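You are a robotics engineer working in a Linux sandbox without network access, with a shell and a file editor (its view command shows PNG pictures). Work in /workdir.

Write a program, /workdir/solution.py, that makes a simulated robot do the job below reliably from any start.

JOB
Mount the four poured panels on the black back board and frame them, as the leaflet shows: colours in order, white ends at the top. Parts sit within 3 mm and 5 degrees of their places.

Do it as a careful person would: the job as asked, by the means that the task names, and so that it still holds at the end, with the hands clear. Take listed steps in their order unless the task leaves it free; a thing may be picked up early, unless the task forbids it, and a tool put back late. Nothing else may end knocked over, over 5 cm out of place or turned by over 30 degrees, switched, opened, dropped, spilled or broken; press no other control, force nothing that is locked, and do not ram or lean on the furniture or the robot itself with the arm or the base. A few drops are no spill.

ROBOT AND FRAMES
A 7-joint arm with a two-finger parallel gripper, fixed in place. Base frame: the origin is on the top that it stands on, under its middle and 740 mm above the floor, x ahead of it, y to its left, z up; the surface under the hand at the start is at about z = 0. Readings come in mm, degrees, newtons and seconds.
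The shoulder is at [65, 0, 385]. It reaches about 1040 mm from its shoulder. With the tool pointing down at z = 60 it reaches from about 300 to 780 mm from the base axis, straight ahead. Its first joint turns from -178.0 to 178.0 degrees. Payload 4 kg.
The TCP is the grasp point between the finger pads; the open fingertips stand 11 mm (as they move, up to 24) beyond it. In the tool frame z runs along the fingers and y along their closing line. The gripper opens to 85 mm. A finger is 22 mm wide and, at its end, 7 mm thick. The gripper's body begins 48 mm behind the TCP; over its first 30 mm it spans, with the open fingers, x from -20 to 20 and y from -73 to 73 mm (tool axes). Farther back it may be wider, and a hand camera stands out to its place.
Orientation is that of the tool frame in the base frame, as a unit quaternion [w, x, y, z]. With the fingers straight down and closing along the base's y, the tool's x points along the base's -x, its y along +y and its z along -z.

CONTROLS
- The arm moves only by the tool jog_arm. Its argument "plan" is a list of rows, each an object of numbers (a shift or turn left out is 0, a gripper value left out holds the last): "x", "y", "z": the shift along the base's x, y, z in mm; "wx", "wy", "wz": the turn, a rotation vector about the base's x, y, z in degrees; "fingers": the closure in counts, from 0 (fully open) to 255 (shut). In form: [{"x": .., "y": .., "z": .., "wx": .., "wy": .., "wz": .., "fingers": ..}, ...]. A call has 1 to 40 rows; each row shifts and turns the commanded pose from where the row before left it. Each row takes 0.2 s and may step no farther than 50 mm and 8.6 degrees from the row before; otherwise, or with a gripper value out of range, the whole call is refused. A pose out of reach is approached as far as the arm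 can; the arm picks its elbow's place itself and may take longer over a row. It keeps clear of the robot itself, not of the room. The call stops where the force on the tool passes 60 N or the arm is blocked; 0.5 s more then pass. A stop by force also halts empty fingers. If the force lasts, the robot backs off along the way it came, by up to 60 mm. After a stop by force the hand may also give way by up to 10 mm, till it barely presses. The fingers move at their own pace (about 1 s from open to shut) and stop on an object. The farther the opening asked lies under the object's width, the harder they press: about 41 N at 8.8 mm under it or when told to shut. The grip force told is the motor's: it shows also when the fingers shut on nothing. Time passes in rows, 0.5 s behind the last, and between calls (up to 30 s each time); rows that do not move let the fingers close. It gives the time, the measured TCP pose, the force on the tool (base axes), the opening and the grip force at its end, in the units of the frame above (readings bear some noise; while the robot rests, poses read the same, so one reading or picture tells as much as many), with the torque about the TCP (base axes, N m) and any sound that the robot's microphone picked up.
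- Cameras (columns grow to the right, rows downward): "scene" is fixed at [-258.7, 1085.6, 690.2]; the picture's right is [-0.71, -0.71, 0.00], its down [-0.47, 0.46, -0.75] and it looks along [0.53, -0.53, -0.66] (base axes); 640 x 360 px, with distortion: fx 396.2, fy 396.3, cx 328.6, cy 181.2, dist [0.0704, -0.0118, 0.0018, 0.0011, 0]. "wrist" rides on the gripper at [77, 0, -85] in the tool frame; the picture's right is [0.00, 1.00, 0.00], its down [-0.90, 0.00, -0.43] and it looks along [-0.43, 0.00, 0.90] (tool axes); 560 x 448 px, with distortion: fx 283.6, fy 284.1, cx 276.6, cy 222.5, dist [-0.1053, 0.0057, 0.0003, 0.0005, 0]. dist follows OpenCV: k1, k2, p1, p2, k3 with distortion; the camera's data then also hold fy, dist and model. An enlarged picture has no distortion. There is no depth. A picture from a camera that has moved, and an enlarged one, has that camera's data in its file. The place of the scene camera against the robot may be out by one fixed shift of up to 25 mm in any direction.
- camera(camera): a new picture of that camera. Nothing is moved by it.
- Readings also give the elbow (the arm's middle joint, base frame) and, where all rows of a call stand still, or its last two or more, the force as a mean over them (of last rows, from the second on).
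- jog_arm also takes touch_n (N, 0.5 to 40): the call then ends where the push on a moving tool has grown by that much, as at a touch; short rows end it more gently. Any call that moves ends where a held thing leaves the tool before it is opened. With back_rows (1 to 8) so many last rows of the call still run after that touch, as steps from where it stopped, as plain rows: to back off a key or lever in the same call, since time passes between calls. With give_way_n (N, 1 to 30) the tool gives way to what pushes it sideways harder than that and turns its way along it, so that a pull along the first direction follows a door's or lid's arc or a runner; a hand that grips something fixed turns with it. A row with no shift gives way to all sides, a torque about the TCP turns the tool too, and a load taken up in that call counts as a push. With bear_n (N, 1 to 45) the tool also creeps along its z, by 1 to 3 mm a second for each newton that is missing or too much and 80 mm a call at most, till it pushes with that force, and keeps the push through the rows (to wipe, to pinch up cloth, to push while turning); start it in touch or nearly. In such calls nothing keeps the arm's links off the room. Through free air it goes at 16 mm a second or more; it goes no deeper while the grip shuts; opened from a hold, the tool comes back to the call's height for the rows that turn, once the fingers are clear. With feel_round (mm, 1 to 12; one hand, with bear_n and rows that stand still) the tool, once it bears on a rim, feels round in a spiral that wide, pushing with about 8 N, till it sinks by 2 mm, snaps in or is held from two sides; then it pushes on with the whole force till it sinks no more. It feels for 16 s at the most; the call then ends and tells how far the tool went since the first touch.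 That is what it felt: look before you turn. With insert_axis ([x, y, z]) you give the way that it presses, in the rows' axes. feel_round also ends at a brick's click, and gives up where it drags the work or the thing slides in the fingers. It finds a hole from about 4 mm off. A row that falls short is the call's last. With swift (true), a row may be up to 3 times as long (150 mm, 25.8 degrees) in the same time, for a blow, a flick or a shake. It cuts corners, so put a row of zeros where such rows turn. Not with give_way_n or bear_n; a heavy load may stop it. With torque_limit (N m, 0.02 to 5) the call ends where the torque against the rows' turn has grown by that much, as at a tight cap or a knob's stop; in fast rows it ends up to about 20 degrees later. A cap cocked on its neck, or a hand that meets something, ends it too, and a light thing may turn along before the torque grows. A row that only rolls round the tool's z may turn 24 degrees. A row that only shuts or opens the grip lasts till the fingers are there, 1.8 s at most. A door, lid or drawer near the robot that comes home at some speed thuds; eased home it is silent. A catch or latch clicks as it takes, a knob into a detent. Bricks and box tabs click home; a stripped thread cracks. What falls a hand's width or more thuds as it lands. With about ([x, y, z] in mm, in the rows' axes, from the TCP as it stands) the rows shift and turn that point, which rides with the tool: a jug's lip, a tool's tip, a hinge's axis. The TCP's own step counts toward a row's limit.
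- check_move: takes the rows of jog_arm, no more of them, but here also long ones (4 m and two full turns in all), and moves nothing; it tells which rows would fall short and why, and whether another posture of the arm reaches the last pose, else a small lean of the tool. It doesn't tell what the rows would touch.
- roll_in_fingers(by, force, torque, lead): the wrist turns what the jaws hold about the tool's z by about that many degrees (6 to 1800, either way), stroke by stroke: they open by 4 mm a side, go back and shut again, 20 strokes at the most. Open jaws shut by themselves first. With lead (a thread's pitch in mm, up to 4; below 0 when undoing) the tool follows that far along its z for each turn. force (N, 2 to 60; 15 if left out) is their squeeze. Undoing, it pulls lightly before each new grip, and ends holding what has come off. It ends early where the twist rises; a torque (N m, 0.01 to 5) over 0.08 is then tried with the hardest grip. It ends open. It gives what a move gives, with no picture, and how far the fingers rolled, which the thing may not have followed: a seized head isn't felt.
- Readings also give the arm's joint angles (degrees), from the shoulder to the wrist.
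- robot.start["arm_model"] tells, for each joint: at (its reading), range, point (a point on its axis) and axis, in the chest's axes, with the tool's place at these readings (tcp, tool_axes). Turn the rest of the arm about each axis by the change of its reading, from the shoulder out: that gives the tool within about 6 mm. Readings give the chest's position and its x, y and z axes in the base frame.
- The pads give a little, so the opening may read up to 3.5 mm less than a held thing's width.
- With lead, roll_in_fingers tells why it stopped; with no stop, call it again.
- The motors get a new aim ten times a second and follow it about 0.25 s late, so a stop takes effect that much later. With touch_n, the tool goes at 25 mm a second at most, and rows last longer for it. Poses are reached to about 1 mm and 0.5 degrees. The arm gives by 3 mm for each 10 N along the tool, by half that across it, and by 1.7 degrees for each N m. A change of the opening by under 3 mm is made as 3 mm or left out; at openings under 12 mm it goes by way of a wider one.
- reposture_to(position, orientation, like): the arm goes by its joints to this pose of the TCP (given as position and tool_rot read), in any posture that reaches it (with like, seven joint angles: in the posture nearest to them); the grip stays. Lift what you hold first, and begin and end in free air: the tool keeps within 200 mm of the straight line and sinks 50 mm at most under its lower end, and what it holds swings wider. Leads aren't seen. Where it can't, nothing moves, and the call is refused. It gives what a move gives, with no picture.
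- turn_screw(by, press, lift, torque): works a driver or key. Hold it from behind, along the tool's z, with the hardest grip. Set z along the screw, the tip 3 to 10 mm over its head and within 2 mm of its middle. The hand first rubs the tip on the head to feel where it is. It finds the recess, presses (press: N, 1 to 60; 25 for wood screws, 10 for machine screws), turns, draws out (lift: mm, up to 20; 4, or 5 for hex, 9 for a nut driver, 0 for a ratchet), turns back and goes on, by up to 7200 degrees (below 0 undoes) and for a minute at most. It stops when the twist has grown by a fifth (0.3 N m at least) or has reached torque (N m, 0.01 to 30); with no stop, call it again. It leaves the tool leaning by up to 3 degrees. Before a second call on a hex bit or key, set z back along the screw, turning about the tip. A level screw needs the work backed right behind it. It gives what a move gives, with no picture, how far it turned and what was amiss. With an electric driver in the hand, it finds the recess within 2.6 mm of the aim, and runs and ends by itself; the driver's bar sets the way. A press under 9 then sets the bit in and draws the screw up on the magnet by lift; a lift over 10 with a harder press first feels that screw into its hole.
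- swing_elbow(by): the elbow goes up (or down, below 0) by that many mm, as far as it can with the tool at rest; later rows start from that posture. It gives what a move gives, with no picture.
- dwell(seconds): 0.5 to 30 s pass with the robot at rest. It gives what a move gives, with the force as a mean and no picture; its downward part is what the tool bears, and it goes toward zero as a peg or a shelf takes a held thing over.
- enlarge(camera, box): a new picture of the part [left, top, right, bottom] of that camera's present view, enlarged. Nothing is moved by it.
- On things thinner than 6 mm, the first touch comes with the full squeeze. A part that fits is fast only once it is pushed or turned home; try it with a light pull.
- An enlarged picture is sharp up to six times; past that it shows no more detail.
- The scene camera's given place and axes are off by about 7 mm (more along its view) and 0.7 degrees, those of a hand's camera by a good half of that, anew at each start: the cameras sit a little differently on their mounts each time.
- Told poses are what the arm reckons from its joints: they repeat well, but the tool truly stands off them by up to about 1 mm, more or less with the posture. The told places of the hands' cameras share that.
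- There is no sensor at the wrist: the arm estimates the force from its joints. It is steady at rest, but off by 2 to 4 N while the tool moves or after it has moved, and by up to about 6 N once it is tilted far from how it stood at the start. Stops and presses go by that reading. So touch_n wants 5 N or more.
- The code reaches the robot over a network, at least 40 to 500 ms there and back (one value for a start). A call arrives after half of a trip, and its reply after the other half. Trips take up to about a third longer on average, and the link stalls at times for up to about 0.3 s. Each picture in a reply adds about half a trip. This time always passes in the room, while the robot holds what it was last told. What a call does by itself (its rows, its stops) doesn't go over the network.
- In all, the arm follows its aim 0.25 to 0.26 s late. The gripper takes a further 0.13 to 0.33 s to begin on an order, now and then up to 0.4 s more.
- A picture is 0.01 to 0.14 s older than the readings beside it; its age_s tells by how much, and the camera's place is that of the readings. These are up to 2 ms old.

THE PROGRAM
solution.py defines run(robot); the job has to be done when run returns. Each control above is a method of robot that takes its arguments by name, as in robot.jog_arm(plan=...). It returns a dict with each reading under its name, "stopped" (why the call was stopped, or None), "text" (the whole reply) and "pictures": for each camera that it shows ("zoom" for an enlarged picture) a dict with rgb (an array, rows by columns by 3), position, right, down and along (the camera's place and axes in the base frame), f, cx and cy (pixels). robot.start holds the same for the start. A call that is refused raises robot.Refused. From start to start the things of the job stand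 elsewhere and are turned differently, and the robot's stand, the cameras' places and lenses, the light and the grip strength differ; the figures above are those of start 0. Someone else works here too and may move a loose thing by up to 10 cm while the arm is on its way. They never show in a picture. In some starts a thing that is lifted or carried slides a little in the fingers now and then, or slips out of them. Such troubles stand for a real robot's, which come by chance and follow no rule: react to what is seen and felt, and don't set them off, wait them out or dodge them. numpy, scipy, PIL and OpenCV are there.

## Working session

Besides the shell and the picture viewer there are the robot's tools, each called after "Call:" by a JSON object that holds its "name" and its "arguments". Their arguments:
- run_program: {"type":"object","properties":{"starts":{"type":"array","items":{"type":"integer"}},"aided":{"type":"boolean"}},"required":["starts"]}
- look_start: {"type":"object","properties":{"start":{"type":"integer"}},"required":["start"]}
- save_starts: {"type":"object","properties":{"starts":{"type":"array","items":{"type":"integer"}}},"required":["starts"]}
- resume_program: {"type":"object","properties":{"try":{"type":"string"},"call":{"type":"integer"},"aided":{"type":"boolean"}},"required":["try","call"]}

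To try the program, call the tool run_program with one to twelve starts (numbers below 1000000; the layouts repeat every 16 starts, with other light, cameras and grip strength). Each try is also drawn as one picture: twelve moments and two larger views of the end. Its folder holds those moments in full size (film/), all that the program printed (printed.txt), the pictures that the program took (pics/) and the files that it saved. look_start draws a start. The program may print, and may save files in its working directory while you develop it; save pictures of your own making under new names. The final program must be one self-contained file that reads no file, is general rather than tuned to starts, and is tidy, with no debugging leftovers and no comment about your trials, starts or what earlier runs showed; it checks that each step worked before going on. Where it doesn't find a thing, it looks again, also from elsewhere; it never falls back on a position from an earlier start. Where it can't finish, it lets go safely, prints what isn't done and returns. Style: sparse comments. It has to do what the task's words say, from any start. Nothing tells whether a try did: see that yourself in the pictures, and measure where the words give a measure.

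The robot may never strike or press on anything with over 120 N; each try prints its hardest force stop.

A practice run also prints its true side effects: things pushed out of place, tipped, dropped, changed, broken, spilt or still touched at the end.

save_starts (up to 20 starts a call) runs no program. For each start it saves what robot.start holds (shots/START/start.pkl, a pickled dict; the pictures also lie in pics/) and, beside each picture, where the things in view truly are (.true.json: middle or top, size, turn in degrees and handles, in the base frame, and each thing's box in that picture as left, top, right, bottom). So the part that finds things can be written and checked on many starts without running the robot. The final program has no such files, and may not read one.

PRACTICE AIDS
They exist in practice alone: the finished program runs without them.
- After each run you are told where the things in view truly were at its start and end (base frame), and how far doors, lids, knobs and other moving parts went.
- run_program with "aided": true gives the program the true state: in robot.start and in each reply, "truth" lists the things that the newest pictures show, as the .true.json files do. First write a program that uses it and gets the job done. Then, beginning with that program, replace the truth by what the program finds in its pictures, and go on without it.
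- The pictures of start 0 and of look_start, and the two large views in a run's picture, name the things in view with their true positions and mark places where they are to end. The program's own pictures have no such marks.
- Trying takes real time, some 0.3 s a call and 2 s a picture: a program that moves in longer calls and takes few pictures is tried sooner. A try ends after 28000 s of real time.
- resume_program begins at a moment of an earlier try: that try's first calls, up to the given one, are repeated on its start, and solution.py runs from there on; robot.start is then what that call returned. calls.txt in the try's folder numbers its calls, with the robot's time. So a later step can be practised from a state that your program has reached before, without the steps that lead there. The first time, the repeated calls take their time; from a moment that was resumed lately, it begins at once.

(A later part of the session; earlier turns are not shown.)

```bash
cd /workdir; grep -n 'find long grade 0.67\|find long grade 0.64\|find long grade 0.70 \[ 530' runs/015_start15/log.txt; sed -n '/find long grade 0.67/,/find long grade 0.70/p' runs/015_start15/log.txt | cut -c1-190 | grep -v '^spot.*xx' | head -60; sed -n '/find long grade 0.64/,/find long grade 0.70 \[ 530/p' runs/015_start15/log.txt | cut -c1-190 | grep -v 'camera\|^travel\|^stock\|enlarge'
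```

```text
305:find long grade 0.67 [374.75 559.23  16.86] yaw 157.0 slope 89.9
427:find long grade 0.64 [534.84  53.04  17.18] yaw 1.5 slope 90.0
531:find long grade 0.70 [ 530.62 -107.31    8.24] yaw -179.7 slope 90.4
find long grade 0.67 [374.75 559.23  16.86] yaw 157.0 slope 89.9
travel room 123 (0.00, 0.00, (0, 1))
   #160 jog 12  t 243.10 [286.3, 434.3, 189.3] F [1.0, 0.3, -0.4] w 85.30 0.10 J [68, 38, 10, 95, -9, 46, -77] Ez 715  
   #161 camera wrist
   #162 enlarge (66, 0, 161, 269)
travel room 138 (0.00, 0.00, (0, 1))
   #163 jog 8  t 245.40 [379.0, 667.1, 218.7] F [2.1, 0.1, 1.1] w 85.30 0.00 J [69, 58, 11, 47, -10, 60, -83] Ez 601  
   #164 camera wrist
   #165 enlarge (387, 0, 479, 275)
holes ()
holes (-0.02)
   #166 camera scene
leaflet 0.18 stayed 0.16 best 0.28 [177.48 214.34] 3.00
spot cost 42 [ 258.83 -103.59   22.29] -164.98 bend 41 roll 134 wrist [193.52 189.97 160.39]
spot cost 16 [534.4   65.93  22.29] -179.98 bend 93 roll -35 wrist [579.32 369.27 161.71]
spot cost 18 [531.85  93.19  22.29] -164.98 bend 95 roll -31 wrist [553.46 410.06 160.39]
spot cost 16 [538.63  65.93  22.29] -179.98 bend 83 roll -32 wrist [525.58 366.38 160.39]
grasp turn over (180.00, 45.00, 0.00, 0.00, 0.00, 7.90) opening 37.00 cost 20 slack 54 roll -80 margin 54
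travel room 211 (0.00, 0.00, (0, 1))
   #167 jog 6  t 248.00 [416.2, 541.1, 127.6] F [-0.3, -0.7, 0.4] w 85.30 0.10 J [60, 61, 9, 56, -9, 62, -74] Ez 583  
   #168 jog 1  t 249.60 [416.2, 541.3, 127.6] F [-0.4, -0.6, 0.3] w 36.80 0.10 J [60, 61, 9, 56, -9, 62, -74] Ez 583  
   #169 camera wrist
hover [-0.01 -0.55 -0.86  0.    0.06 -0.03] share 0.71
   #170 jog 4  t 251.00 [415.8, 542.3, 66.5] F [0.6, 0.2, -0.3] w 36.80 0.20 J [60, 66, 9, 57, -10, 56, -73] Ez 549  
   #171 camera wrist
hover [-0.16  0.3  -0.54 -0.    0.07 -0.05] share 0.71
   #172 jog 7 {'touch_n': 8} t 253.10 [416.3, 543.0, 40.5] F [1.5, 0.3, 0.8] w 36.80 0.10 J [60, 69, 9, 56, -10, 54, -73] Ez 532  
at grasp [-0.59 -0.77  0.36  0.04 -0.07 -0.1 ]
   #173 camera wrist
hover [-0.19  0.73 -0.42 -0.    0.06 -0.04] share 0.72
   #174 jog 1  t 254.50 [416.4, 543.1, 40.7] F [1.6, 0.5, 1.0] w 22.00 25.70 J [60, 69, 9, 56, -10, 54, -73] Ez 532  
   #175 jog 5  t 256.10 [416.5, 542.7, 73.8] F [0.4, -1.0, 0.0] w 22.00 25.60 J [60, 66, 9, 56, -10, 57, -73] Ez 552  
   #176 camera wrist
hold 0.75 steady [ 0.21 -0.29 -0.23 -0.   -0.31  0.03] from first [ 0.21 -0.29 -0.23 -0.   -0.31  0.03]
spot cost 16 [534.74  65.93  22.29] -179.98 bend 93 roll -36 wrist [579.87 369.03 162.12]
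travel room 59 (0.00, 0.00, (0, 1))
   #177 jog 20  t 261.20 [580.1, 65.6, 76.5] F [0.6, -0.2, -0.5] w 22.00 25.50 J [5, 53, -2, 90, 2, 36, -9] Ez 636  
travel room 188 (0.00, 0.00, (0, 1))
   #178 jog 10  t 263.80 [578.8, 88.4, 67.5] F [-0.6, 1.3, -0.5] w 22.00 25.40 J [46, 86, 29, 51, 20, 85, -42] Ez 404  
   #179 camera wrist
hold 0.72 SLID 0.60 [-0.81 -2.81 -0.45 -0.02  0.71  0.59] from first [-0.59 -3.1  -0.68 -0.02  0.41  0.61]
   #180 jog 4  t 265.70 [579.0, 89.0, 39.7] F [-0.8, 0.5, -0.1] w 22.00 26.30 J [45, 90, 29, 48, 20, 85, -43] Ez 379  
   #181 jog 6 {'touch_n': 6} t 267.40 [579.2, 88.2, 33.0] F [-0.1, -0.3, 3.2] w 22.00 26.40 J [45, 91, 29, 47, 20, 86, -43] Ez 372  
   #182 jog 1  t 268.90 [578.9, 88.5, 32.4] F [-0.6, -0.3, 1.1] w 30.40 0.00 J [45, 91, 29, 47, 19, 85, -44] Ez 373  
   #183 jog 11  t 271.60 [579.4, 128.4, 33.1] F [-0.6, -0.1, 0.1] w 30.40 0.00 J [46, 94, 28, 37, 19, 93, -43] Ez 352  
   #184 jog 4  t 273.00 [579.0, 127.9, 110.2] F [-1.3, 1.3, -0.2] w 30.40 0.10 J [48, 84, 29, 47, 20, 92, -40] Ez 423  
   #185 jog 1  t 274.80 [579.1, 128.2, 109.4] F [-1.4, 1.5, 0.2] w 85.30 0.10 J [48, 84, 29, 47, 20, 92, -40] Ez 422  
travel room 227 (0.00, 0.00, (0, 1))
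   #186 jog 11  t 277.50 [516.1, 66.6, 274.1] F [0.3, 0.8, -0.7] w 85.30 0.10 J [12, 27, 6, 95, -3, 56, 3] Ez 755  
   #187 camera wrist
stock ((long, 0.33, [391. -21.  20.]), (long, 0.34, [522.  37.  75.]), (long, 0.44, [536.  52.  19.]), (long, 0.46, [442. -21.  21.]), (short, 0.76, [400. -21.  20.]), (short, 0.26, [481.  4
   #188 enlarge (257, 1, 331, 261)
find long grade 0.70 [531.39  52.57  10.3 ] yaw -178.0 slope 90.9
find long grade 0.64 [534.84  53.04  17.18] yaw 1.5 slope 90.0
   #224 jog 6  t 321.70 [505.4, -97.7, 188.2] F [-0.2, 0.5, 0.7] w 85.30 0.00 J [-10, 35, 2, 101, -1, 43, 15] Ez 728  
   #227 jog 9  t 324.30 [498.2, 203.0, 187.5] F [0.8, -0.1, 0.0] w 85.30 0.00 J [26, 37, 3, 96, -3, 46, -20] Ez 716  
holes (-0.00)
holes (0.42)
leaflet 0.27 stayed 0.27 best 0.28 [182.48 378.34] 0.00
spot cost 31 [ 258.83 -103.59   22.29] -164.98 bend 41 roll 134 wrist [193.52 189.97 160.39]
spot cost 0 [534.41  45.93  22.29] -179.98 bend 91 roll -34 wrist [579.33 349.27 161.71]
spot cost 4 [531.85  73.19  22.29] -164.98 bend 92 roll -30 wrist [553.47 390.06 160.39]
spot cost 0 [538.63  65.93  22.29] -179.98 bend 83 roll -32 wrist [525.58 366.38 160.39]
grasp turn over (180.00, 45.00, -10.00, 0.00, 0.00, 7.90) opening 37.00 cost 14 slack 122 roll -4 margin 122
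   #231 jog 6  t 327.10 [584.1, 53.2, 128.8] F [0.4, 0.0, 0.2] w 85.30 0.10 J [6, 53, 2, 76, -3, 60, -1] Ez 634  
   #232 jog 1  t 328.80 [584.4, 53.6, 128.9] F [0.3, 0.0, 0.7] w 37.70 0.00 J [6, 53, 2, 76, -3, 60, -1] Ez 634  
hover [-0.23 -0.09 -0.23  0.    0.03 -0.02] share 0.75
   #234 jog 4  t 330.30 [584.3, 54.8, 67.7] F [0.2, -0.4, -0.2] w 37.70 0.10 J [6, 59, 2, 76, -3, 54, -1] Ez 598  
hover [-0.26 -0.09 -0.17  0.   -0.01 -0.15] share 0.76
   #236 jog 6 {'touch_n': 8} t 332.20 [584.8, 54.6, 43.4] F [1.0, -1.3, 2.4] w 38.00 0.60 J [6, 62, 2, 76, -3, 51, -2] Ez 582  
at grasp [ 0.34 -0.1  -0.47 -0.06  0.18  0.33]
hover [-0.48  0.28 -0.19  0.01  0.06 -0.12] share 0.80
   #238 jog 1  t 333.60 [585.2, 55.3, 45.0] F [0.5, -0.3, 3.0] w 22.00 25.60 J [6, 61, 2, 76, -3, 52, -2] Ez 583  
   #239 jog 5  t 335.20 [584.1, 53.9, 76.5] F [-0.2, -0.4, -1.1] w 22.00 25.90 J [6, 58, 2, 76, -3, 54, -2] Ez 604  
hold 0.86 steady [-0.57  0.03 -1.07 -0.    0.31  0.02] from first [-0.57  0.03 -1.07 -0.    0.31  0.02]
spot cost 4 [530.14 -74.07  22.29] -179.98 bend 89 roll -28 wrist [632.41 228.45 161.88]
   #241 jog 6  t 337.10 [579.1, -75.1, 80.2] F [-0.6, -0.2, -0.9] w 22.00 26.20 J [-6, 58, 2, 77, -1, 55, 8] Ez 607  
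   #242 jog 11  t 339.90 [579.3, -48.4, 69.7] F [-2.0, 1.0, -0.6] w 22.00 25.70 J [37, 86, 36, 59, 17, 78, -35] Ez 406  
hold 0.90 steady [ 0.6  -0.26  0.72 -0.   -0.07  0.  ] from first [ 0.03 -0.23 -0.35 -0.01  0.24  0.02]
   #244 jog 4  t 341.30 [582.1, -48.7, 48.2] F [-2.7, -1.0, 13.9] w 22.00 26.10 J [35, 87, 35, 57, 16, 76, -36] Ez 398  
   #245 jog 10 {'touch_n': 6} t 342.70 [582.7, -48.6, 47.1] F [-1.3, 0.7, 0.6] w 22.00 25.40 J [35, 87, 34, 58, 16, 76, -35] Ez 401 stopped in row 4: the force on the tool changed by as much
   #246 jog 1  t 343.80 [583.1, -48.9, 47.8] F [-0.7, 0.2, 2.9] w 29.90 0.10 J [35, 87, 34, 58, 16, 76, -35] Ez 403  
   #247 jog 12  t 346.80 [590.3, -9.4, 47.3] F [-2.5, -0.5, 3.2] w 29.90 0.20 J [36, 89, 33, 50, 15, 83, -35] Ez 388  
   #248 jog 3  t 347.90 [590.5, -9.3, 110.0] F [-0.7, 0.2, 0.1] w 29.90 0.00 J [38, 82, 34, 56, 16, 83, -33] Ez 439  
   #249 jog 1  t 349.50 [590.5, -9.4, 109.8] F [-0.7, 0.2, 0.1] w 84.70 0.20 J [38, 82, 34, 56, 16, 83, -33] Ez 439  
   #250 jog 10  t 352.10 [512.9, -70.7, 284.4] F [0.1, -1.2, 0.3] w 84.70 0.10 J [1, 27, 15, 95, -8, 58, 7] Ez 758  
find long grade 0.65 [533.19 -84.86  17.2 ] yaw -178.3 slope 90.0
   #253 jog 4  t 357.60 [526.4, -139.0, 187.0] F [1.0, -0.4, -0.8] w 84.70 0.10 J [-11, 38, 8, 96, -6, 45, 36] Ez 714  
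   #256 jog 7  t 359.80 [495.8, 64.7, 188.3] F [1.0, -1.2, 1.0] w 84.70 0.10 J [17, 34, 12, 105, -10, 42, 3] Ez 733  
holes (0.40)
holes ()
leaflet 0.27 stayed 0.27 best 0.28 [182.48 378.34] 0.00
spot cost 30 [ 258.83 -103.59   22.29] -164.98 bend 41 roll 134 wrist [193.52 189.97 160.39]
spot cost 0 [534.44 -94.07  22.29] -179.98 bend 77 roll -22 wrist [579.36 209.27 161.71]
spot cost 0 [530.22 -94.07  22.29] -179.98 bend 87 roll -26 wrist [633.11 206.41 160.39]
spot cost 4 [ 540.06 -103.52   22.29] 165.02 bend 80 roll -28 wrist [605.22 190.07 160.39]
grasp turn over (180.00, 45.00, 0.00, 0.00, 0.00, 7.90) opening 37.00 cost 1 slack 177 roll 11 margin 177
   #260 jog 6  t 362.50 [578.5, -84.1, 126.5] F [0.0, 0.1, -0.7] w 84.70 0.00 J [-3, 48, 10, 89, -11, 43, 19] Ez 664  
   #261 jog 1  t 364.10 [578.5, -83.8, 126.6] F [0.1, 0.0, -0.8] w 36.50 0.10 J [-3, 48, 10, 89, -11, 43, 19] Ez 666  
hover [-0.64 -0.32  0.04 -0.    0.06 -0.02] share 0.76
   #263 jog 4  t 365.50 [578.8, -84.1, 67.1] F [1.1, 1.0, 0.8] w 36.50 0.00 J [-4, 54, 8, 90, -11, 36, 20] Ez 629  
hover [-0.62  0.43  0.33  0.    0.03 -0.02] share 0.77
   #265 jog 7 {'touch_n': 8} t 367.60 [579.1, -83.7, 41.4] F [-0.4, 0.6, 0.5] w 36.50 0.10 J [-4, 57, 8, 89, -12, 34, 20] Ez 612  
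at grasp [ 0.29 -0.13 -0.32  0.12 -0.08  0.32]
hover [-1.01  0.64  0.3   0.    0.02 -0.01] share 0.78
   #267 jog 1  t 369.00 [579.1, -83.7, 41.3] F [-0.7, 0.6, 0.9] w 22.00 25.70 J [-4, 57, 8, 89, -12, 34, 20] Ez 612  
   #268 jog 5  t 370.60 [578.9, -83.8, 74.4] F [0.4, 0.1, -0.3] w 22.00 26.30 J [-4, 53, 8, 90, -11, 37, 20] Ez 635  
hold 0.84 steady [ 0.28  0.13 -0.12 -0.   -0.37  0.  ] from first [ 0.28  0.13 -0.12 -0.   -0.37  0.  ]
spot cost 1 [534.27 -94.07  22.29] -179.98 bend 78 roll -22 wrist [579.89 209.6  162.31]
   #270 jog 2  t 371.70 [579.3, -94.3, 77.1] F [0.6, 1.5, -1.2] w 22.00 25.60 J [-5, 53, 9, 89, -11, 37, 20] Ez 634  
   #271 jog 10  t 374.30 [579.2, -72.0, 67.8] F [-1.0, 1.0, -1.4] w 22.00 25.50 J [47, 89, 52, 75, 3, 57, -29] Ez 386  
hold 0.89 steady [ 0.29 -0.46 -0.21 -0.    0.13  0.02] from first [ 0.56 -0.33 -0.32 -0.   -0.24  0.02]
   #273 jog 4  t 375.70 [579.3, -71.7, 40.1] F [-1.5, 0.8, 1.2] w 22.00 26.30 J [47, 92, 51, 72, 2, 58, -30] Ez 365  
   #274 jog 6 {'touch_n': 6} t 377.40 [579.1, -71.8, 33.6] F [-1.2, 0.6, 0.6] w 22.00 25.40 J [47, 92, 51, 72, 2, 58, -31] Ez 360  
   #275 jog 1  t 379.10 [579.1, -71.8, 33.6] F [-1.2, 0.7, 1.2] w 30.40 0.00 J [47, 92, 51, 72, 2, 58, -31] Ez 360  
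   #276 jog 12  t 382.10 [579.5, -32.4, 33.7] F [-1.3, 0.7, 0.4] w 30.40 0.00 J [48, 92, 50, 67, 2, 63, -32] Ez 359  
   #277 jog 4  t 383.40 [579.4, -32.1, 110.0] F [-1.5, -0.1, 1.1] w 30.40 0.10 J [50, 84, 53, 74, 4, 63, -27] Ez 418  
   #278 jog 1  t 385.20 [579.5, -32.2, 109.8] F [-1.5, 0.0, 1.1] w 84.40 0.10 J [50, 84, 53, 74, 4, 63, -27] Ez 417  
   #279 jog 11  t 387.90 [514.7, -90.5, 273.2] F [0.2, -1.0, -0.2] w 84.40 0.10 J [9, 30, 32, 95, -18, 59, 17] Ez 746  
find long grade 0.70 [ 530.62 -107.31    8.24] yaw -179.7 slope 90.4
```

```bash
cd /workdir; for s in 7 12; do echo "#### $s"; grep -E '^=====|^TROUBLE|^find|^grasp|^holes \(.+\)|SLID|left the tool|travel room -|^inspect|blocked' runs/015_start$s/log.txt | cut -c1-150; done
```

```text
#### 7
===== TIP teal
find teal grade 0.89 [-73.52 408.51  16.86] yaw 87.3 slope 0.0
   #36 jog 14  t 50.20 [-37.0, 451.0, 110.1] F [-0.6, -0.2, -3.2] w 42.20 40.80 J [25, 98, -59, 100, 1, 34, 28] Ez 330 stopped in row 13: the arm was 
TROUBLE stopped in row 13: the arm was blocked (upper arm on something outside); the commanded pose is now the measured one
   #41 jog 7  t 56.80 [-24.9, 456.2, 74.0] F [-0.7, -1.9, -0.1] w 42.20 40.60 J [26, 99, -56, 97, -1, 35, 35] Ez 323 stopped in row 6: the arm was blo
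find teal grade 0.89 [-73.85 429.68  16.82] yaw 73.1 slope 0.0
===== teal
find teal grade 0.88 [-73.7  429.68  16.82] yaw 73.0 slope 0.0
grasp bring nearer (0.00, -44.75, 0.00, 0.00, 0.00, 2.50) opening 56.50 cost 18 slack 141 roll -38 margin 141
find teal grade 0.89 [-35.55 521.47  17.02] yaw 90.0 slope 0.0
grasp mount (0.00, 0.00, 0.00, 0.00, 0.00, 3.00) opening 56.50 cost 17 slack 171 roll -10 margin 171
inspect teal [-0.42  0.57  1.05  0.31 -0.01 -0.03] error 1.3 (0.78, 0.78, 0.78, 0.78) colour 0.75
===== TIP long
find long grade 0.71 [562.18 496.23  20.47] yaw 88.8 slope 0.0
holes (-0.01)
travel room -3 (35.00, 0.00, (0, 1))
===== long
find long grade 0.67 [ -4.02 370.    16.76] yaw 106.0 slope 90.0
holes (-0.03)
grasp turn over (0.00, 45.00, 0.00, 0.00, 0.00, 7.90) opening 37.00 cost 37 slack 147 roll 6 margin 147
find long grade 0.74 [-45.24 367.97  20.32] yaw -88.8 slope 0.0
holes (-0.01)
grasp mount (180.00, 35.00, 0.00, 0.00, 0.00, 3.00) opening 30.80 cost 3 slack 144 roll -14 margin 144
inspect long [-0.17  0.28 -0.51  0.95 -0.11  0.05] error 0.8 (0.89, 0.89, 0.89, 0.89) colour 0.91
===== long
find long grade 0.72 [670.01 494.01  20.75] yaw 88.8 slope 0.0
holes (0.00)
grasp mount (180.00, 59.00, -15.00, 0.00, 0.00, 3.00) opening 30.80 cost 33 slack 1 roll -121 margin 1
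inspect long [-0.07  1.    0.18  4.86 -0.08 -0.14] error 2.2 (0.91, 0.91, 0.91, 0.91) colour 0.89
#### 12
===== TIP teal
find teal grade 0.88 [301.94 673.32  15.93] yaw 5.0 slope 0.0
   #36 jog 32  t 49.80 [244.6, 575.3, 113.3] F [1.0, -0.3, -0.1] w 20.90 1.50 J [70, 73, 0, 35, -3, 89, 80] Ez 505 stopped in row 7: the held thing le
TROUBLE stopped in row 7: the held thing left the tool; the commanded pose is now the measured one
find teal grade 0.88 [248.79 564.47  16.46] yaw -50.4 slope 0.1
===== teal
find teal grade 0.89 [241.67 592.08  16.39] yaw 66.2 slope 0.0
grasp mount (0.00, 0.00, 0.00, 0.00, 0.00, 3.00) opening 56.50 cost 12 slack 82 roll -7 margin -1
hold 0.89 SLID 0.52 [-0.86 -1.34 -5.61  0.    0.18  0.08] from first [-0.71 -1.2  -5.57  0.01  0.24 -0.09]
inspect teal [-0.06  0.24  0.32  1.59 -0.03  0.27] error 0.7 (0.94, 0.95, 0.94, 0.95) colour 0.92
===== TIP long
find long grade 0.80 [403.45  96.32  20.11] yaw 0.2 slope 0.0
holes (-0.01)
hold 0.80 SLID 0.68 [-0.69  1.11  3.07 -0.   -3.42  0.01] from first [-0.69  1.11  3.07 -0.   -3.42  0.01]
===== long
find long grade 0.79 [423.94 -20.9   19.94] yaw -174.5 slope 0.0
holes (0.00)
grasp mount (180.00, 35.00, 0.00, 0.00, 0.00, 3.00) opening 30.80 cost 16 slack 126 roll 8 margin 126
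inspect long [-0.42  0.33  0.18  0.44 -0.07  0.03] error 0.7 (0.94, 0.94, 0.94, 0.94) colour 0.95
===== long
find long grade 0.70 [540.56  95.94  16.88] yaw 3.6 slope 90.0
holes (-0.01)
holes (1.17)
grasp turn over (0.00, 45.00, 0.00, 0.00, 0.00, 7.90) opening 37.00 cost 47 slack 172 roll 172 margin 172
hold 0.84 SLID 0.65 [ 0.24  0.98 -1.77 -0.    0.31  3.35] from first [ 0.3   0.8  -0.65 -0.01 -0.1   3.32]
find long grade 0.27 [541.22 -12.87  17.1 ] yaw -175.9 slope 90.0
find long grade 0.53 [531.77 -22.04  16.34] yaw -175.8 slope 90.0
holes (-0.19)
grasp turn over (180.00, 45.00, 0.00, 0.00, 0.00, 7.90) opening 37.00 cost 46 slack 154 roll -172 margin 154
hold 0.65 SLID 0.55 [ 9.99  1.17  1.23 -0.   -0.08  1.4 ] from first [ 9.99  1.17  1.23 -0.   -0.08  1.4 ]
TROUBLE there is no free spot for the part
find long grade 0.70 [424.25 -26.5   16.86] yaw -179.9 slope 90.0
holes (0.01)
grasp turn over (0.00, 45.00, 0.00, 0.00, 0.00, 7.90) opening 37.00 cost 52 slack 47 roll -175 margin 47
find long grade 0.81 [538.19 -20.99  20.38] yaw 1.4 slope 0.0
holes (-0.01)
grasp mount (0.00, 35.00, 0.00, 0.00, 0.00, 3.00) opening 30.80 cost 6 slack 188 roll 4 margin 188
inspect long [-0.23  0.32  0.15 -0.3  -0.19 -0.05] error 0.5 (0.89, 0.89, 0.90, 0.90) colour 0.91
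```

```bash
cd /workdir && ls && wc -l v.py r.py dev.py && cat build.sh
```

```text
__pycache__
ba.py
ba4.pkl
build.sh
cal.pkl
dev.py
dev_tip.py
dr.py
e1.py
e2.py
e3.py
e4.py
e5.py
e6.py
h.py
lay.py
lib0.py
m_scene.png
m_wrist.png
o1.txt
o2.txt
parts.pkl
pics
r.py
r_v1.py
r_v2.py
runs
shots
sm.sh
solution.py
st.py
start0
t.py
t1.png
t2.png
t2.py
tab.py
tab2.py
tv1.py
tv2.py
tv3.py
tv4.py
tv5.py
tv6.py
tv7.py
tv8.py
tv9.py
v.py
v_v1.py
v_v2.py
  683 v.py
  861 r.py
   37 dev.py
 1581 total
#!/bin/bash
cd /workdir
if [ "$1" = final ]; then cat v.py r.py | grep -v '#DEV$' > solution.py; else cat v.py r.py dev.py > solution.py; fi
python3 -m py_compile solution.py && wc -l solution.py
```

```bash
cd /workdir && sed -n 1,420p v.py
```

```text
"""Mount four poured panels on a pegged back board and frame them with four mitred rails.

Lengths are in mm and angles in degrees. Poses are 4 x 4 matrices in the base frame.
"""
import itertools
from collections import namedtuple
from contextlib import suppress
from functools import lru_cache

import cv2
import numpy as np
from scipy.optimize import least_squares
from scipy.spatial import ConvexHull
from scipy.spatial.transform import Rotation


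# ---------------------------------------------------------------- geometry

def pose(x=0., y=0., z=0., yaw=0., pitch=0., roll=0.):
    T = np.eye(4)
    T[:3, :3] = Rotation.from_euler('ZYX', [yaw, pitch, roll], degrees=True).as_matrix()
    T[:3, 3] = x, y, z
    return T


def twist(v):
    T = np.eye(4)
    T[:3, :3] = Rotation.from_rotvec(v[3:], degrees=True).as_matrix()
    T[:3, 3] = v[:3]
    return T


def untwist(T):
    return np.r_[T[:3, 3], Rotation.from_matrix(T[:3, :3]).as_rotvec(degrees=True)]


def inv(T):
    return np.linalg.inv(T)


def apply(T, points):
    return np.asarray(points, float) @ T[:3, :3].T + T[:3, 3]


def shifted(T, d):
    return pose(*d) @ T


def heading(T):
    return np.degrees(np.arctan2(T[1, 0], T[0, 0]))


def slope(T):
    return np.degrees(np.arccos(np.clip(T[2, 2], -1, 1)))


def level(T):
    return pose(*T[:2, 3], 0, heading(T))


def wrap(angle):
    return (angle + 180) % 360 - 180


def norm(v):
    return np.linalg.norm(v, axis=-1)


def ramp(x, low, high):
    return np.clip((x - low) / (high - low), 0, 1)


def first(pair):
    return pair[0]


def grid(*axes):
    return np.array(list(itertools.product(*axes)), float)


class Solid:
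    """A convex body, with its edges cut into short segments."""

    def __init__(self, corners, step=11.):
        self.corners = np.asarray(corners, float)
        planes = ConvexHull(self.corners).equations
        self.planes = planes[np.unique(planes.round(5) + 0., axis=0, return_index=True)[1]]
        on = abs(self.corners @ self.planes[:, :3].T + self.planes[:, 3]) < 1e-3
        mid, half, faces = [], [], []
        for i, j in itertools.combinations(range(len(on)), 2):
            shared = np.nonzero(on[i] & on[j])[0]
            if len(shared) == 2:
                a, d = self.corners[i], self.corners[j] - self.corners[i]
                count = max(2, round(norm(d) / step))
                margin = min(1.5 / norm(d), .2)
                cuts = np.linspace(margin, 1 - margin, count + 1)
                for t0, t1 in zip(cuts, cuts[1:]):
                    mid.append(a + d * (t0 + t1) / 2)
                    half.append(d * (t1 - t0) / 2)
                    faces.append(shared)
        self.mid, self.half, self.faces = np.array(mid), np.array(half), np.array(faces)
        self.skin = np.vstack([self.corners, self.mid])

    def distance(self, T, points):
        """Lower bound of the points' distance from the body; below zero inside it."""
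        return (apply(inv(T), points) @ self.planes[:, :3].T + self.planes[:, 3]).max(-1)

    def hides(self, T, eye, points, margin=1.):
        back = inv(T)
        eye = apply(back, eye)
        gap = eye @ self.planes[:, :3].T + self.planes[:, 3] - margin
        rate = (apply(back, points) - eye) @ self.planes[:, :3].T
        t = -gap / np.where(abs(rate) < 1e-9, 1e-9, rate)
        enter = np.where(rate < 0, t, 0).max(-1)
        return enter < np.where(rate < 0, 1, t).min(-1).clip(max=1)

    def edges(self, T, eye, outline_only=False):
        """Middles, half lengths and weights of the edge segments that face the eye."""
        ray = apply(inv(T), eye) - self.mid
        facing = np.einsum('nfk,nk->nf', self.planes[self.faces, :3], ray / norm(ray)[:, None])
        outline = (facing.max(1) > 0) & (facing.min(1) <= 0)
        crease = (facing.min(1) > 0) & (not outline_only)
        keep = outline | crease
        weight = np.where(abs(facing).min(1) < .07, .3, 1.) * np.where(facing.max(1) < .12, .3, 1.)
        return self.mid[keep], self.half[keep], weight[keep]


def block(x, y, z):
    return Solid(grid([-x / 2, x / 2], [-y / 2, y / 2], [-z / 2, z / 2]))


def mitred(length):
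    """A rail; its long, outer face is at +y."""
    return Solid([[sx * (length / 2 - cut), y, z] for sx in (-1, 1)
                  for cut, y in ((0, 7.9), (15.8, -7.9)) for z in (-11, 11)])


# ---------------------------------------------------------------- the kit, as the leaflet shows it

BOARD_THICK, PEG_TOP, PEG_RADIUS, TRAY_TOP = 11., 20., 3., 9.
BOARD = Solid(grid([-135, 135], [-95, 95], [0, BOARD_THICK]))
TRAY = Solid(grid([-160, 160], [-120, 120], [0, TRAY_TOP]), step=25.)
PEG = Solid(grid([-PEG_RADIUS, PEG_RADIUS], [-PEG_RADIUS, PEG_RADIUS], [BOARD_THICK, PEG_TOP]))
PEGS = np.vstack([grid([-x, x], [-y, y], [0]) for x, y in ((28, 40), (84, 40), (90, 87), (127, 50))])
PANEL = block(129.5, 41.5, 16)  # its white end is at +x
COLOURS = ('teal', 'purple', 'pink', 'gold')
SOLIDS = {**dict.fromkeys(COLOURS, PANEL), 'long': mitred(267.8), 'short': mitred(187.8)}
HOLE_X = {**dict.fromkeys(COLOURS, 40.), 'long': 90., 'short': 50.}
# The leaflet leans back from its front edge and faces +x.
LEAFLET = Solid([[x, y, z] for x, z in ((0, 0), (-135, 265), (-193, 0)) for y in (-210, 210)], step=30.)


def size(kind):
    return np.ptp(SOLIDS[kind].corners, axis=0)


# ---------------------------------------------------------------- the hand

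CAMERA = np.array([77., 0., -85.])
CAMERA_BODY = Solid(grid([55, 95], [-48, 48], [-110, -75]))
# Balls (x, y, z, radius) around the hand, its camera and the wrist.
HAND_BALLS = np.array([[0, 30, 0, 26], [0, -30, 0, 26], [0, 42, -58, 34], [0, -42, -58, 34], [0, 0, -115, 50],
                       [77, 22, -100, 33], [77, -22, -100, 33], [0, 0, -185, 72], [0, 0, -250, 55], [0, 0, -310, 62]])


def finger_reach(width):
    """How far the fingertips stand beyond the TCP at this opening."""
    return np.sqrt(57 ** 2 - (width / 2 - 5.5) ** 2) - 32.4


@lru_cache(maxsize=None)
def hand_solids(width):
    tip, w = finger_reach(width), width / 2
    sections = ([(11, w, tip), (11, w + 7.5, tip), (11, w, tip - 17), (11, w + 7.5, tip - 17)],
                [(11, w, tip - 17), (11, w + 13, tip - 17), (11, w, tip - 38), (14, w + 22, tip - 38)],
                [(19, w + 1, tip - 41), (14, w + 32, tip - 47), (19, 7, -78), (14, 68, -68), (14, 68, -90)])
    solids = [Solid([[sx * x, side * y, z] for x, y, z in section for sx in (-1, 1)], step=6.)
              for section in sections for side in (-1, 1)]
    return solids + [Solid(grid([-20, 20], [-25, 25], [-50, -70])), Solid(grid([-36, 36], [-42, 42], [-70, -150]))]


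def hand_skin(width):
    return np.vstack([solid.skin for solid in (*hand_solids(width), CAMERA_BODY)])


# ---------------------------------------------------------------- pictures

class View:
    """A picture and its camera. `mount` corrects the told camera pose, `grey` the colour cast."""

    def __init__(self, picture, mount=np.eye(4), grey=(0., 0.), blockers=()):
        axes = np.array([picture['right'], picture['down'], picture['along']], float).T
        self.told = np.eye(4)
        self.told[:3, :3] = Rotation.from_matrix(axes).as_matrix()
        self.told[:3, 3] = picture['position']
        self.set_mount(mount)
        self.focal = np.array([picture['f'], picture.get('fy', picture['f'])], float)
        self.centre = np.array([picture['cx'], picture['cy']], float)
        self.dist = np.asarray(picture.get('dist', np.zeros(5)), float)
        self.rgb = cv2.GaussianBlur(np.asarray(picture['rgb'], np.float32), (0, 0), .6)
        self.extent = np.array(self.rgb.shape[1::-1])
        self.grey, self.blockers = grey, list(blockers)

    def set_mount(self, mount):
        self.pose = self.told @ mount
        self.eye = self.pose[:3, 3]

    def project(self, points):
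        c = (points - self.eye) @ self.pose[:3, :3]
        depth = np.maximum(c[..., 2], 1.)
        x, y = c[..., 0] / depth, c[..., 1] / depth
        k1, k2, p1, p2, k3 = self.dist
        r2 = np.minimum(x * x + y * y, 2.5)
        gain = 1 + r2 * (k1 + r2 * (k2 + r2 * k3))
        return np.stack([x * gain + 2 * p1 * x * y + p2 * (r2 + 2 * x * x),
                         y * gain + 2 * p2 * x * y + p1 * (r2 + 2 * y * y)], -1) * self.focal + self.centre

    def sees(self, points, bodies=(), border=3):
        u = self.project(points)
        seen = ((u > border) & (u < self.extent - 1 - border)).all(-1)
        for solid, T in [*self.blockers, *bodies]:
            if seen.any():
                seen[seen] = ~solid.hides(T, self.eye, points[seen])
        return seen

    def pixels(self, u):
        flat = u.reshape(len(u), -1, 2).astype(np.float32)
        rgb = cv2.remap(self.rgb, flat, None, cv2.INTER_LINEAR, borderMode=cv2.BORDER_REPLICATE)
        return rgb.reshape(*u.shape[:-1], 3)

    def tones(self, points):
        """Log brightness, log red over green and log green over blue at these points."""
        r, g, b = np.moveaxis(np.log(self.pixels(self.project(points)) + 8), -1, 0)
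        return g, r - g - self.grey[0], g - b - self.grey[1]

    def box(self, points, margin=8):
        u = self.project(points)
        low = np.clip(u.min(0) - margin, 0, self.extent - 40)
        high = np.clip(u.max(0) + margin, low + 40, self.extent)
        return [int(v) for v in (*low, *high)]


def likeness(kind, a, b):
    """How much the two colour ratios look like this material, from 0 to 1."""
    if kind == 'teal':
        return ramp(-a, .08, .2) * ramp(-a - abs(b), 0, .05)
    if kind == 'purple':
        return ramp(-b, .06, .18) * ramp(-.9 * b - a, 0, .04) * ramp(a, -.1, -.04)
    if kind == 'pink':
        return ramp(a, .06, .18) * ramp(a + .9 * b, 0, .04) * ramp(-b - .15 * a, -.04, .01)
    if kind == 'gold':
        return ramp(b - np.maximum(2 * a, .32), 0, .15) * ramp(a, 0, .06)
    if kind == 'white':
        return ramp(np.hypot(a, .6 * (b - .04)), .11, .06)
    if kind == 'tray':
        return ramp(a, .05, .09) * ramp(a, .24, .19) * ramp(b, .11, .17) * ramp(b, .5, .4)
    return ramp(a, .17, .24) * ramp(b - .6 * a, 0, .06) * ramp(2.3 * a - b, 0, .1)


# ---------------------------------------------------------------- rough search on a level plane

def scan(view, centre, radius, z, layers, score, angles, cell=2.5, count=3):
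    """Best (score, pose) of a pattern of boxes, slid and turned over the plane at height z."""
    n = int(radius / cell)
    steps = np.arange(-n, n + 1) * cell
    xs, ys = np.meshgrid(steps, steps)
    points = np.dstack([xs + centre[0], ys + centre[1], np.full_like(xs, z)])
    few = points[::3, ::3]
    seen = cv2.resize(view.sees(few).astype(np.float32), xs.shape) > .5
    maps = np.dstack([m * seen for m in layers(*view.tones(points))] + [seen]).astype(np.float32)
    pad = int(190 / cell)
    found = []
    for angle in angles:
        turn = cv2.getRotationMatrix2D((n, n), float(angle), 1.)
        turn[:, 2] += pad
        sums = cv2.integral(cv2.warpAffine(maps, turn, (2 * (n + pad) + 1,) * 2), sdepth=cv2.CV_32F)

        def mean(layer, x0, x1, y0, y1):
            i0, i1, j0, j1 = (pad + int(np.floor(v / cell + 1)) for v in (x0, x1, y0, y1))
            part = lambda j, i: sums[j:j + 2 * n + 1, i:i + 2 * n + 1, layer]
            return (part(j1, i1) - part(j0, i1) - part(j1, i0) + part(j0, i0)) / ((i1 - i0) * (j1 - j0))

        values = score(mean).astype(np.float32)
        for _ in range(count):
            _, best, _, at = cv2.minMaxLoc(values)
            found.append((best, pose(*centre[:2], z, angle) @ pose(steps[at[0]], steps[at[1]])))
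            cv2.circle(values, at, int(25 / cell), -9., -1)
    found.sort(key=first, reverse=True)
    distinct = []
    for value, T in found:
        if len(distinct) < count and all(norm(T[:2, 3] - U[:2, 3]) > 28 for _, U in distinct):
            distinct.append((value, T))
    return distinct


def rim(mean, layer, x, y, depth):
    return [mean(layer, x, x + depth, -y, y), mean(layer, -x - depth, -x, -y, y),
            mean(layer, -x, x, y, y + depth), mean(layer, -x, x, -y - depth, -y)]


def spot_board(view, centre, radius, cell=4.):
    def score(mean):
        inside = np.max([mean(0, x, x + 120, y, y + 80) for x in (-120, 0) for y in (-80, 0)], 0)
        around = np.sort([(light + 1e-3) / (seen + 1e-3) for light, seen in
                          zip(rim(mean, 0, 142, 102, 14), rim(mean, -1, 142, 102, 14))], 0)
        whole = mean(-1, -125, 125, -85, 85) > .97
        return whole * (around[:3].mean(0) - inside - 2 * mean(1, -120, 120, -80, 80))

    layers = lambda light, a, b: [light - 3, ramp(np.hypot(a, b), .2, .4)]
    found = scan(view, centre, radius, BOARD_THICK, layers, score, range(0, 180, 4), cell, count=6)
    return [shifted(T, (0, 0, -BOARD_THICK)) for value, T in found if value > .2]


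def spot_trays(view, centre, radius, cell=5.):
    def score(mean):
        return mean(0, -155, 155, -115, 115) - np.mean(rim(mean, 0, 165, 125, 20), 0)

    layers = lambda light, a, b: [np.maximum(likeness('tray', a, b), likeness('long', a, b))]
    found = scan(view, centre, radius, TRAY_TOP, layers, score, range(0, 180, 3), cell, count=12)
    trays = []
    for value, T in found:
        if value > .45 and all(norm(T[:2, 3] - U[:2, 3]) > 220 for U in trays):
            trays.append(shifted(T, (0, 0, -TRAY_TOP)))
    return trays[:2]


def spot_leaflet(view, board, known=None):
    """Score and pose of the likeliest white sheet near the board, and the best score close to the known pose."""
    def sheet(across, up):
        return np.array([[-135 * u / 297, a, 265 * u / 297] for a in across for u in up])

    wide, high = np.linspace(-190, 190, 9), np.linspace(20, 277, 7)
    inner = np.vstack([sheet(wide, [5, 292]), sheet([-205, 205], high)])
    outer = np.vstack([sheet(wide, [-7, 304]), sheet([-217, 217], high)])
    drawing = sheet(np.linspace(85, 175, 8), np.linspace(35, 65, 3))

    def best(candidates):
        turn = np.exp(1j * np.radians(candidates[:, 2:]))

        def tones(points):
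            flat = candidates[:, :1] + 1j * candidates[:, 1:2] + turn * (points[:, 0] + 1j * points[:, 1])
            return view.tones(np.dstack([flat.real, flat.imag, 0 * flat.real + points[:, 2]]))

        light, a, b = tones(inner)
        value = np.clip(light - tones(outer)[0], -.2, .25).mean(1) - .3 * ramp(np.hypot(a, b), .15, .3).mean(1)
        value += .1 * ramp(np.hypot(*tones(drawing)[1:]), .15, .4).mean(1)
        return value.max(), candidates[value.argmax()]

    steps = np.arange(-500, 501, 10)
    places = grid(steps, steps)
    found = []
    for yaw in range(0, 360, 4):
        behind, aside = (places @ pose(yaw=yaw + 180)[:2, :2]).T
        near = places[(behind > 60) & (behind < 420) & (abs(aside) < 320)] + board[:2, 3]
        facing = (view.eye[:2] - near.mean(0)) @ pose(yaw=yaw)[:2, 0] > 0
        if facing and (known is None or abs(wrap(yaw - heading(known))) < 45):
            found.append(best(np.c_[near, np.full(len(near), yaw)]))
    fine = grid(range(-12, 13, 3), range(-12, 13, 3), range(-4, 5))
    value, (x, y, yaw) = max((best(at + fine) for _, at in sorted(found, key=first)[-6:]), key=first)
    return value, pose(x, y, 0, yaw), 0. if known is None else best(np.r_[known[:2, 3], heading(known)] + fine)[0]


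def spot_parts(view, kind, centre, radius, z=19., cell=2.5, count=3):
    """Level guesses at parts of this kind, as (score, pose)."""
    half = size(kind)[0] / 2

    def panel(mean):
        paint = mean(0, -65, 20, -20, 20)
        beside = mean(0, -65, 20, 27, 37) + mean(0, -65, 20, -37, -27) + mean(0, -80, -70, -20, 20)
        return (paint - .4 * beside) * (.7 + .3 * mean(1, 35, 62, -17, 17))

    def rail(mean):
        thirds = np.linspace(14 - half, half - 14, 4)
        inside = np.array([mean(0, x0, x1, -7, 7) for x0, x1 in zip(thirds, thirds[1:])])
        beside = mean(0, -half, half, 13, 22) + mean(0, -half, half, -22, -13)
        beyond = mean(0, half + 2, half + 24, -6, 6) + mean(0, -half - 24, -half - 2, -6, 6)
        return .7 * inside.mean(0) + .3 * inside.min(0) - .3 * beside - .35 * beyond

    layers = lambda light, a, b: [likeness(kind, a, b), likeness('white', a, b)]
    if kind in COLOURS:
        found = scan(view, centre, radius, z, layers, panel, range(0, 360, 6), cell, count)
    else:
        found = scan(view, centre, radius, z, layers, rail, np.arange(0, 180, 2.5), cell, count)
    return [f for f in found if f[0] > (.1 if kind in COLOURS else .3)]


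# ---------------------------------------------------------------- fitting models to edges

OPPONENT = np.array([[1 / 3, 1 / 3, 1 / 3], [1.6, -1.6, 0], [0, 1., -1.]], np.float32)
FINE = (2., 1., .5, .3, .2)  # how far an edge may lie off the model, round by round


def edge_peaks(view, mid, half, reach, peaks=4):
    """The strongest edges across each segment: their offsets in mm and their strengths."""
    along = view.project(mid[:, None] + half[:, None] * np.linspace(-1, 1, 9)[:, None])
    at = along[:, 4]
    tangent = along[:, -1] - along[:, 0]
    normal = tangent[:, ::-1] * [1, -1] / (norm(tangent)[:, None] + 1e-9)
    gradient = np.einsum('nkj,nj->nk', view.project(mid[:, None] + .1 * np.eye(3)) - at[:, None], normal) / .1
    scale = norm(gradient) + 1e-9
    n = int(np.clip(reach * np.median(scale), 2, 40)) + 3
    across = np.arange(-n, n + 1)[:, None] * normal[:, None, None]
    profile = view.pixels(along[:, :, None] + across).mean(1) @ OPPONENT.T
    change = norm(profile[:, 2:] - profile[:, :-2])
    level = profile[..., 0].mean(1, keepdims=True) + 25
    before, here, after = change[:, :-2], change[:, 1:-1], change[:, 2:]
    strength = np.where((here > before) & (here >= after), here / level, 0)
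    offset = np.arange(2 - n, n - 1) + .5 * (after - before) / np.maximum(2 * here - before - after, 1e-6)
    best = np.argsort(-strength, axis=1)[:, :peaks]
    strength = np.take_along_axis(strength, best, 1)
    offset = np.where(strength > 0, np.take_along_axis(offset, best, 1), 0)
    return dict(offset=offset / scale[:, None], strength=strength ** 2 / (strength ** 2 + .07 ** 2),
                direction=gradient / scale[:, None], scale=scale, at=at, normal=normal)


def measure(model, T, views, reach):
    """Edge evidence of all views for a model, which lists its segments for a view and a pose."""
    rows = []
    for index, view in enumerate(views):
        mid, half, weight = model(view, T)
```

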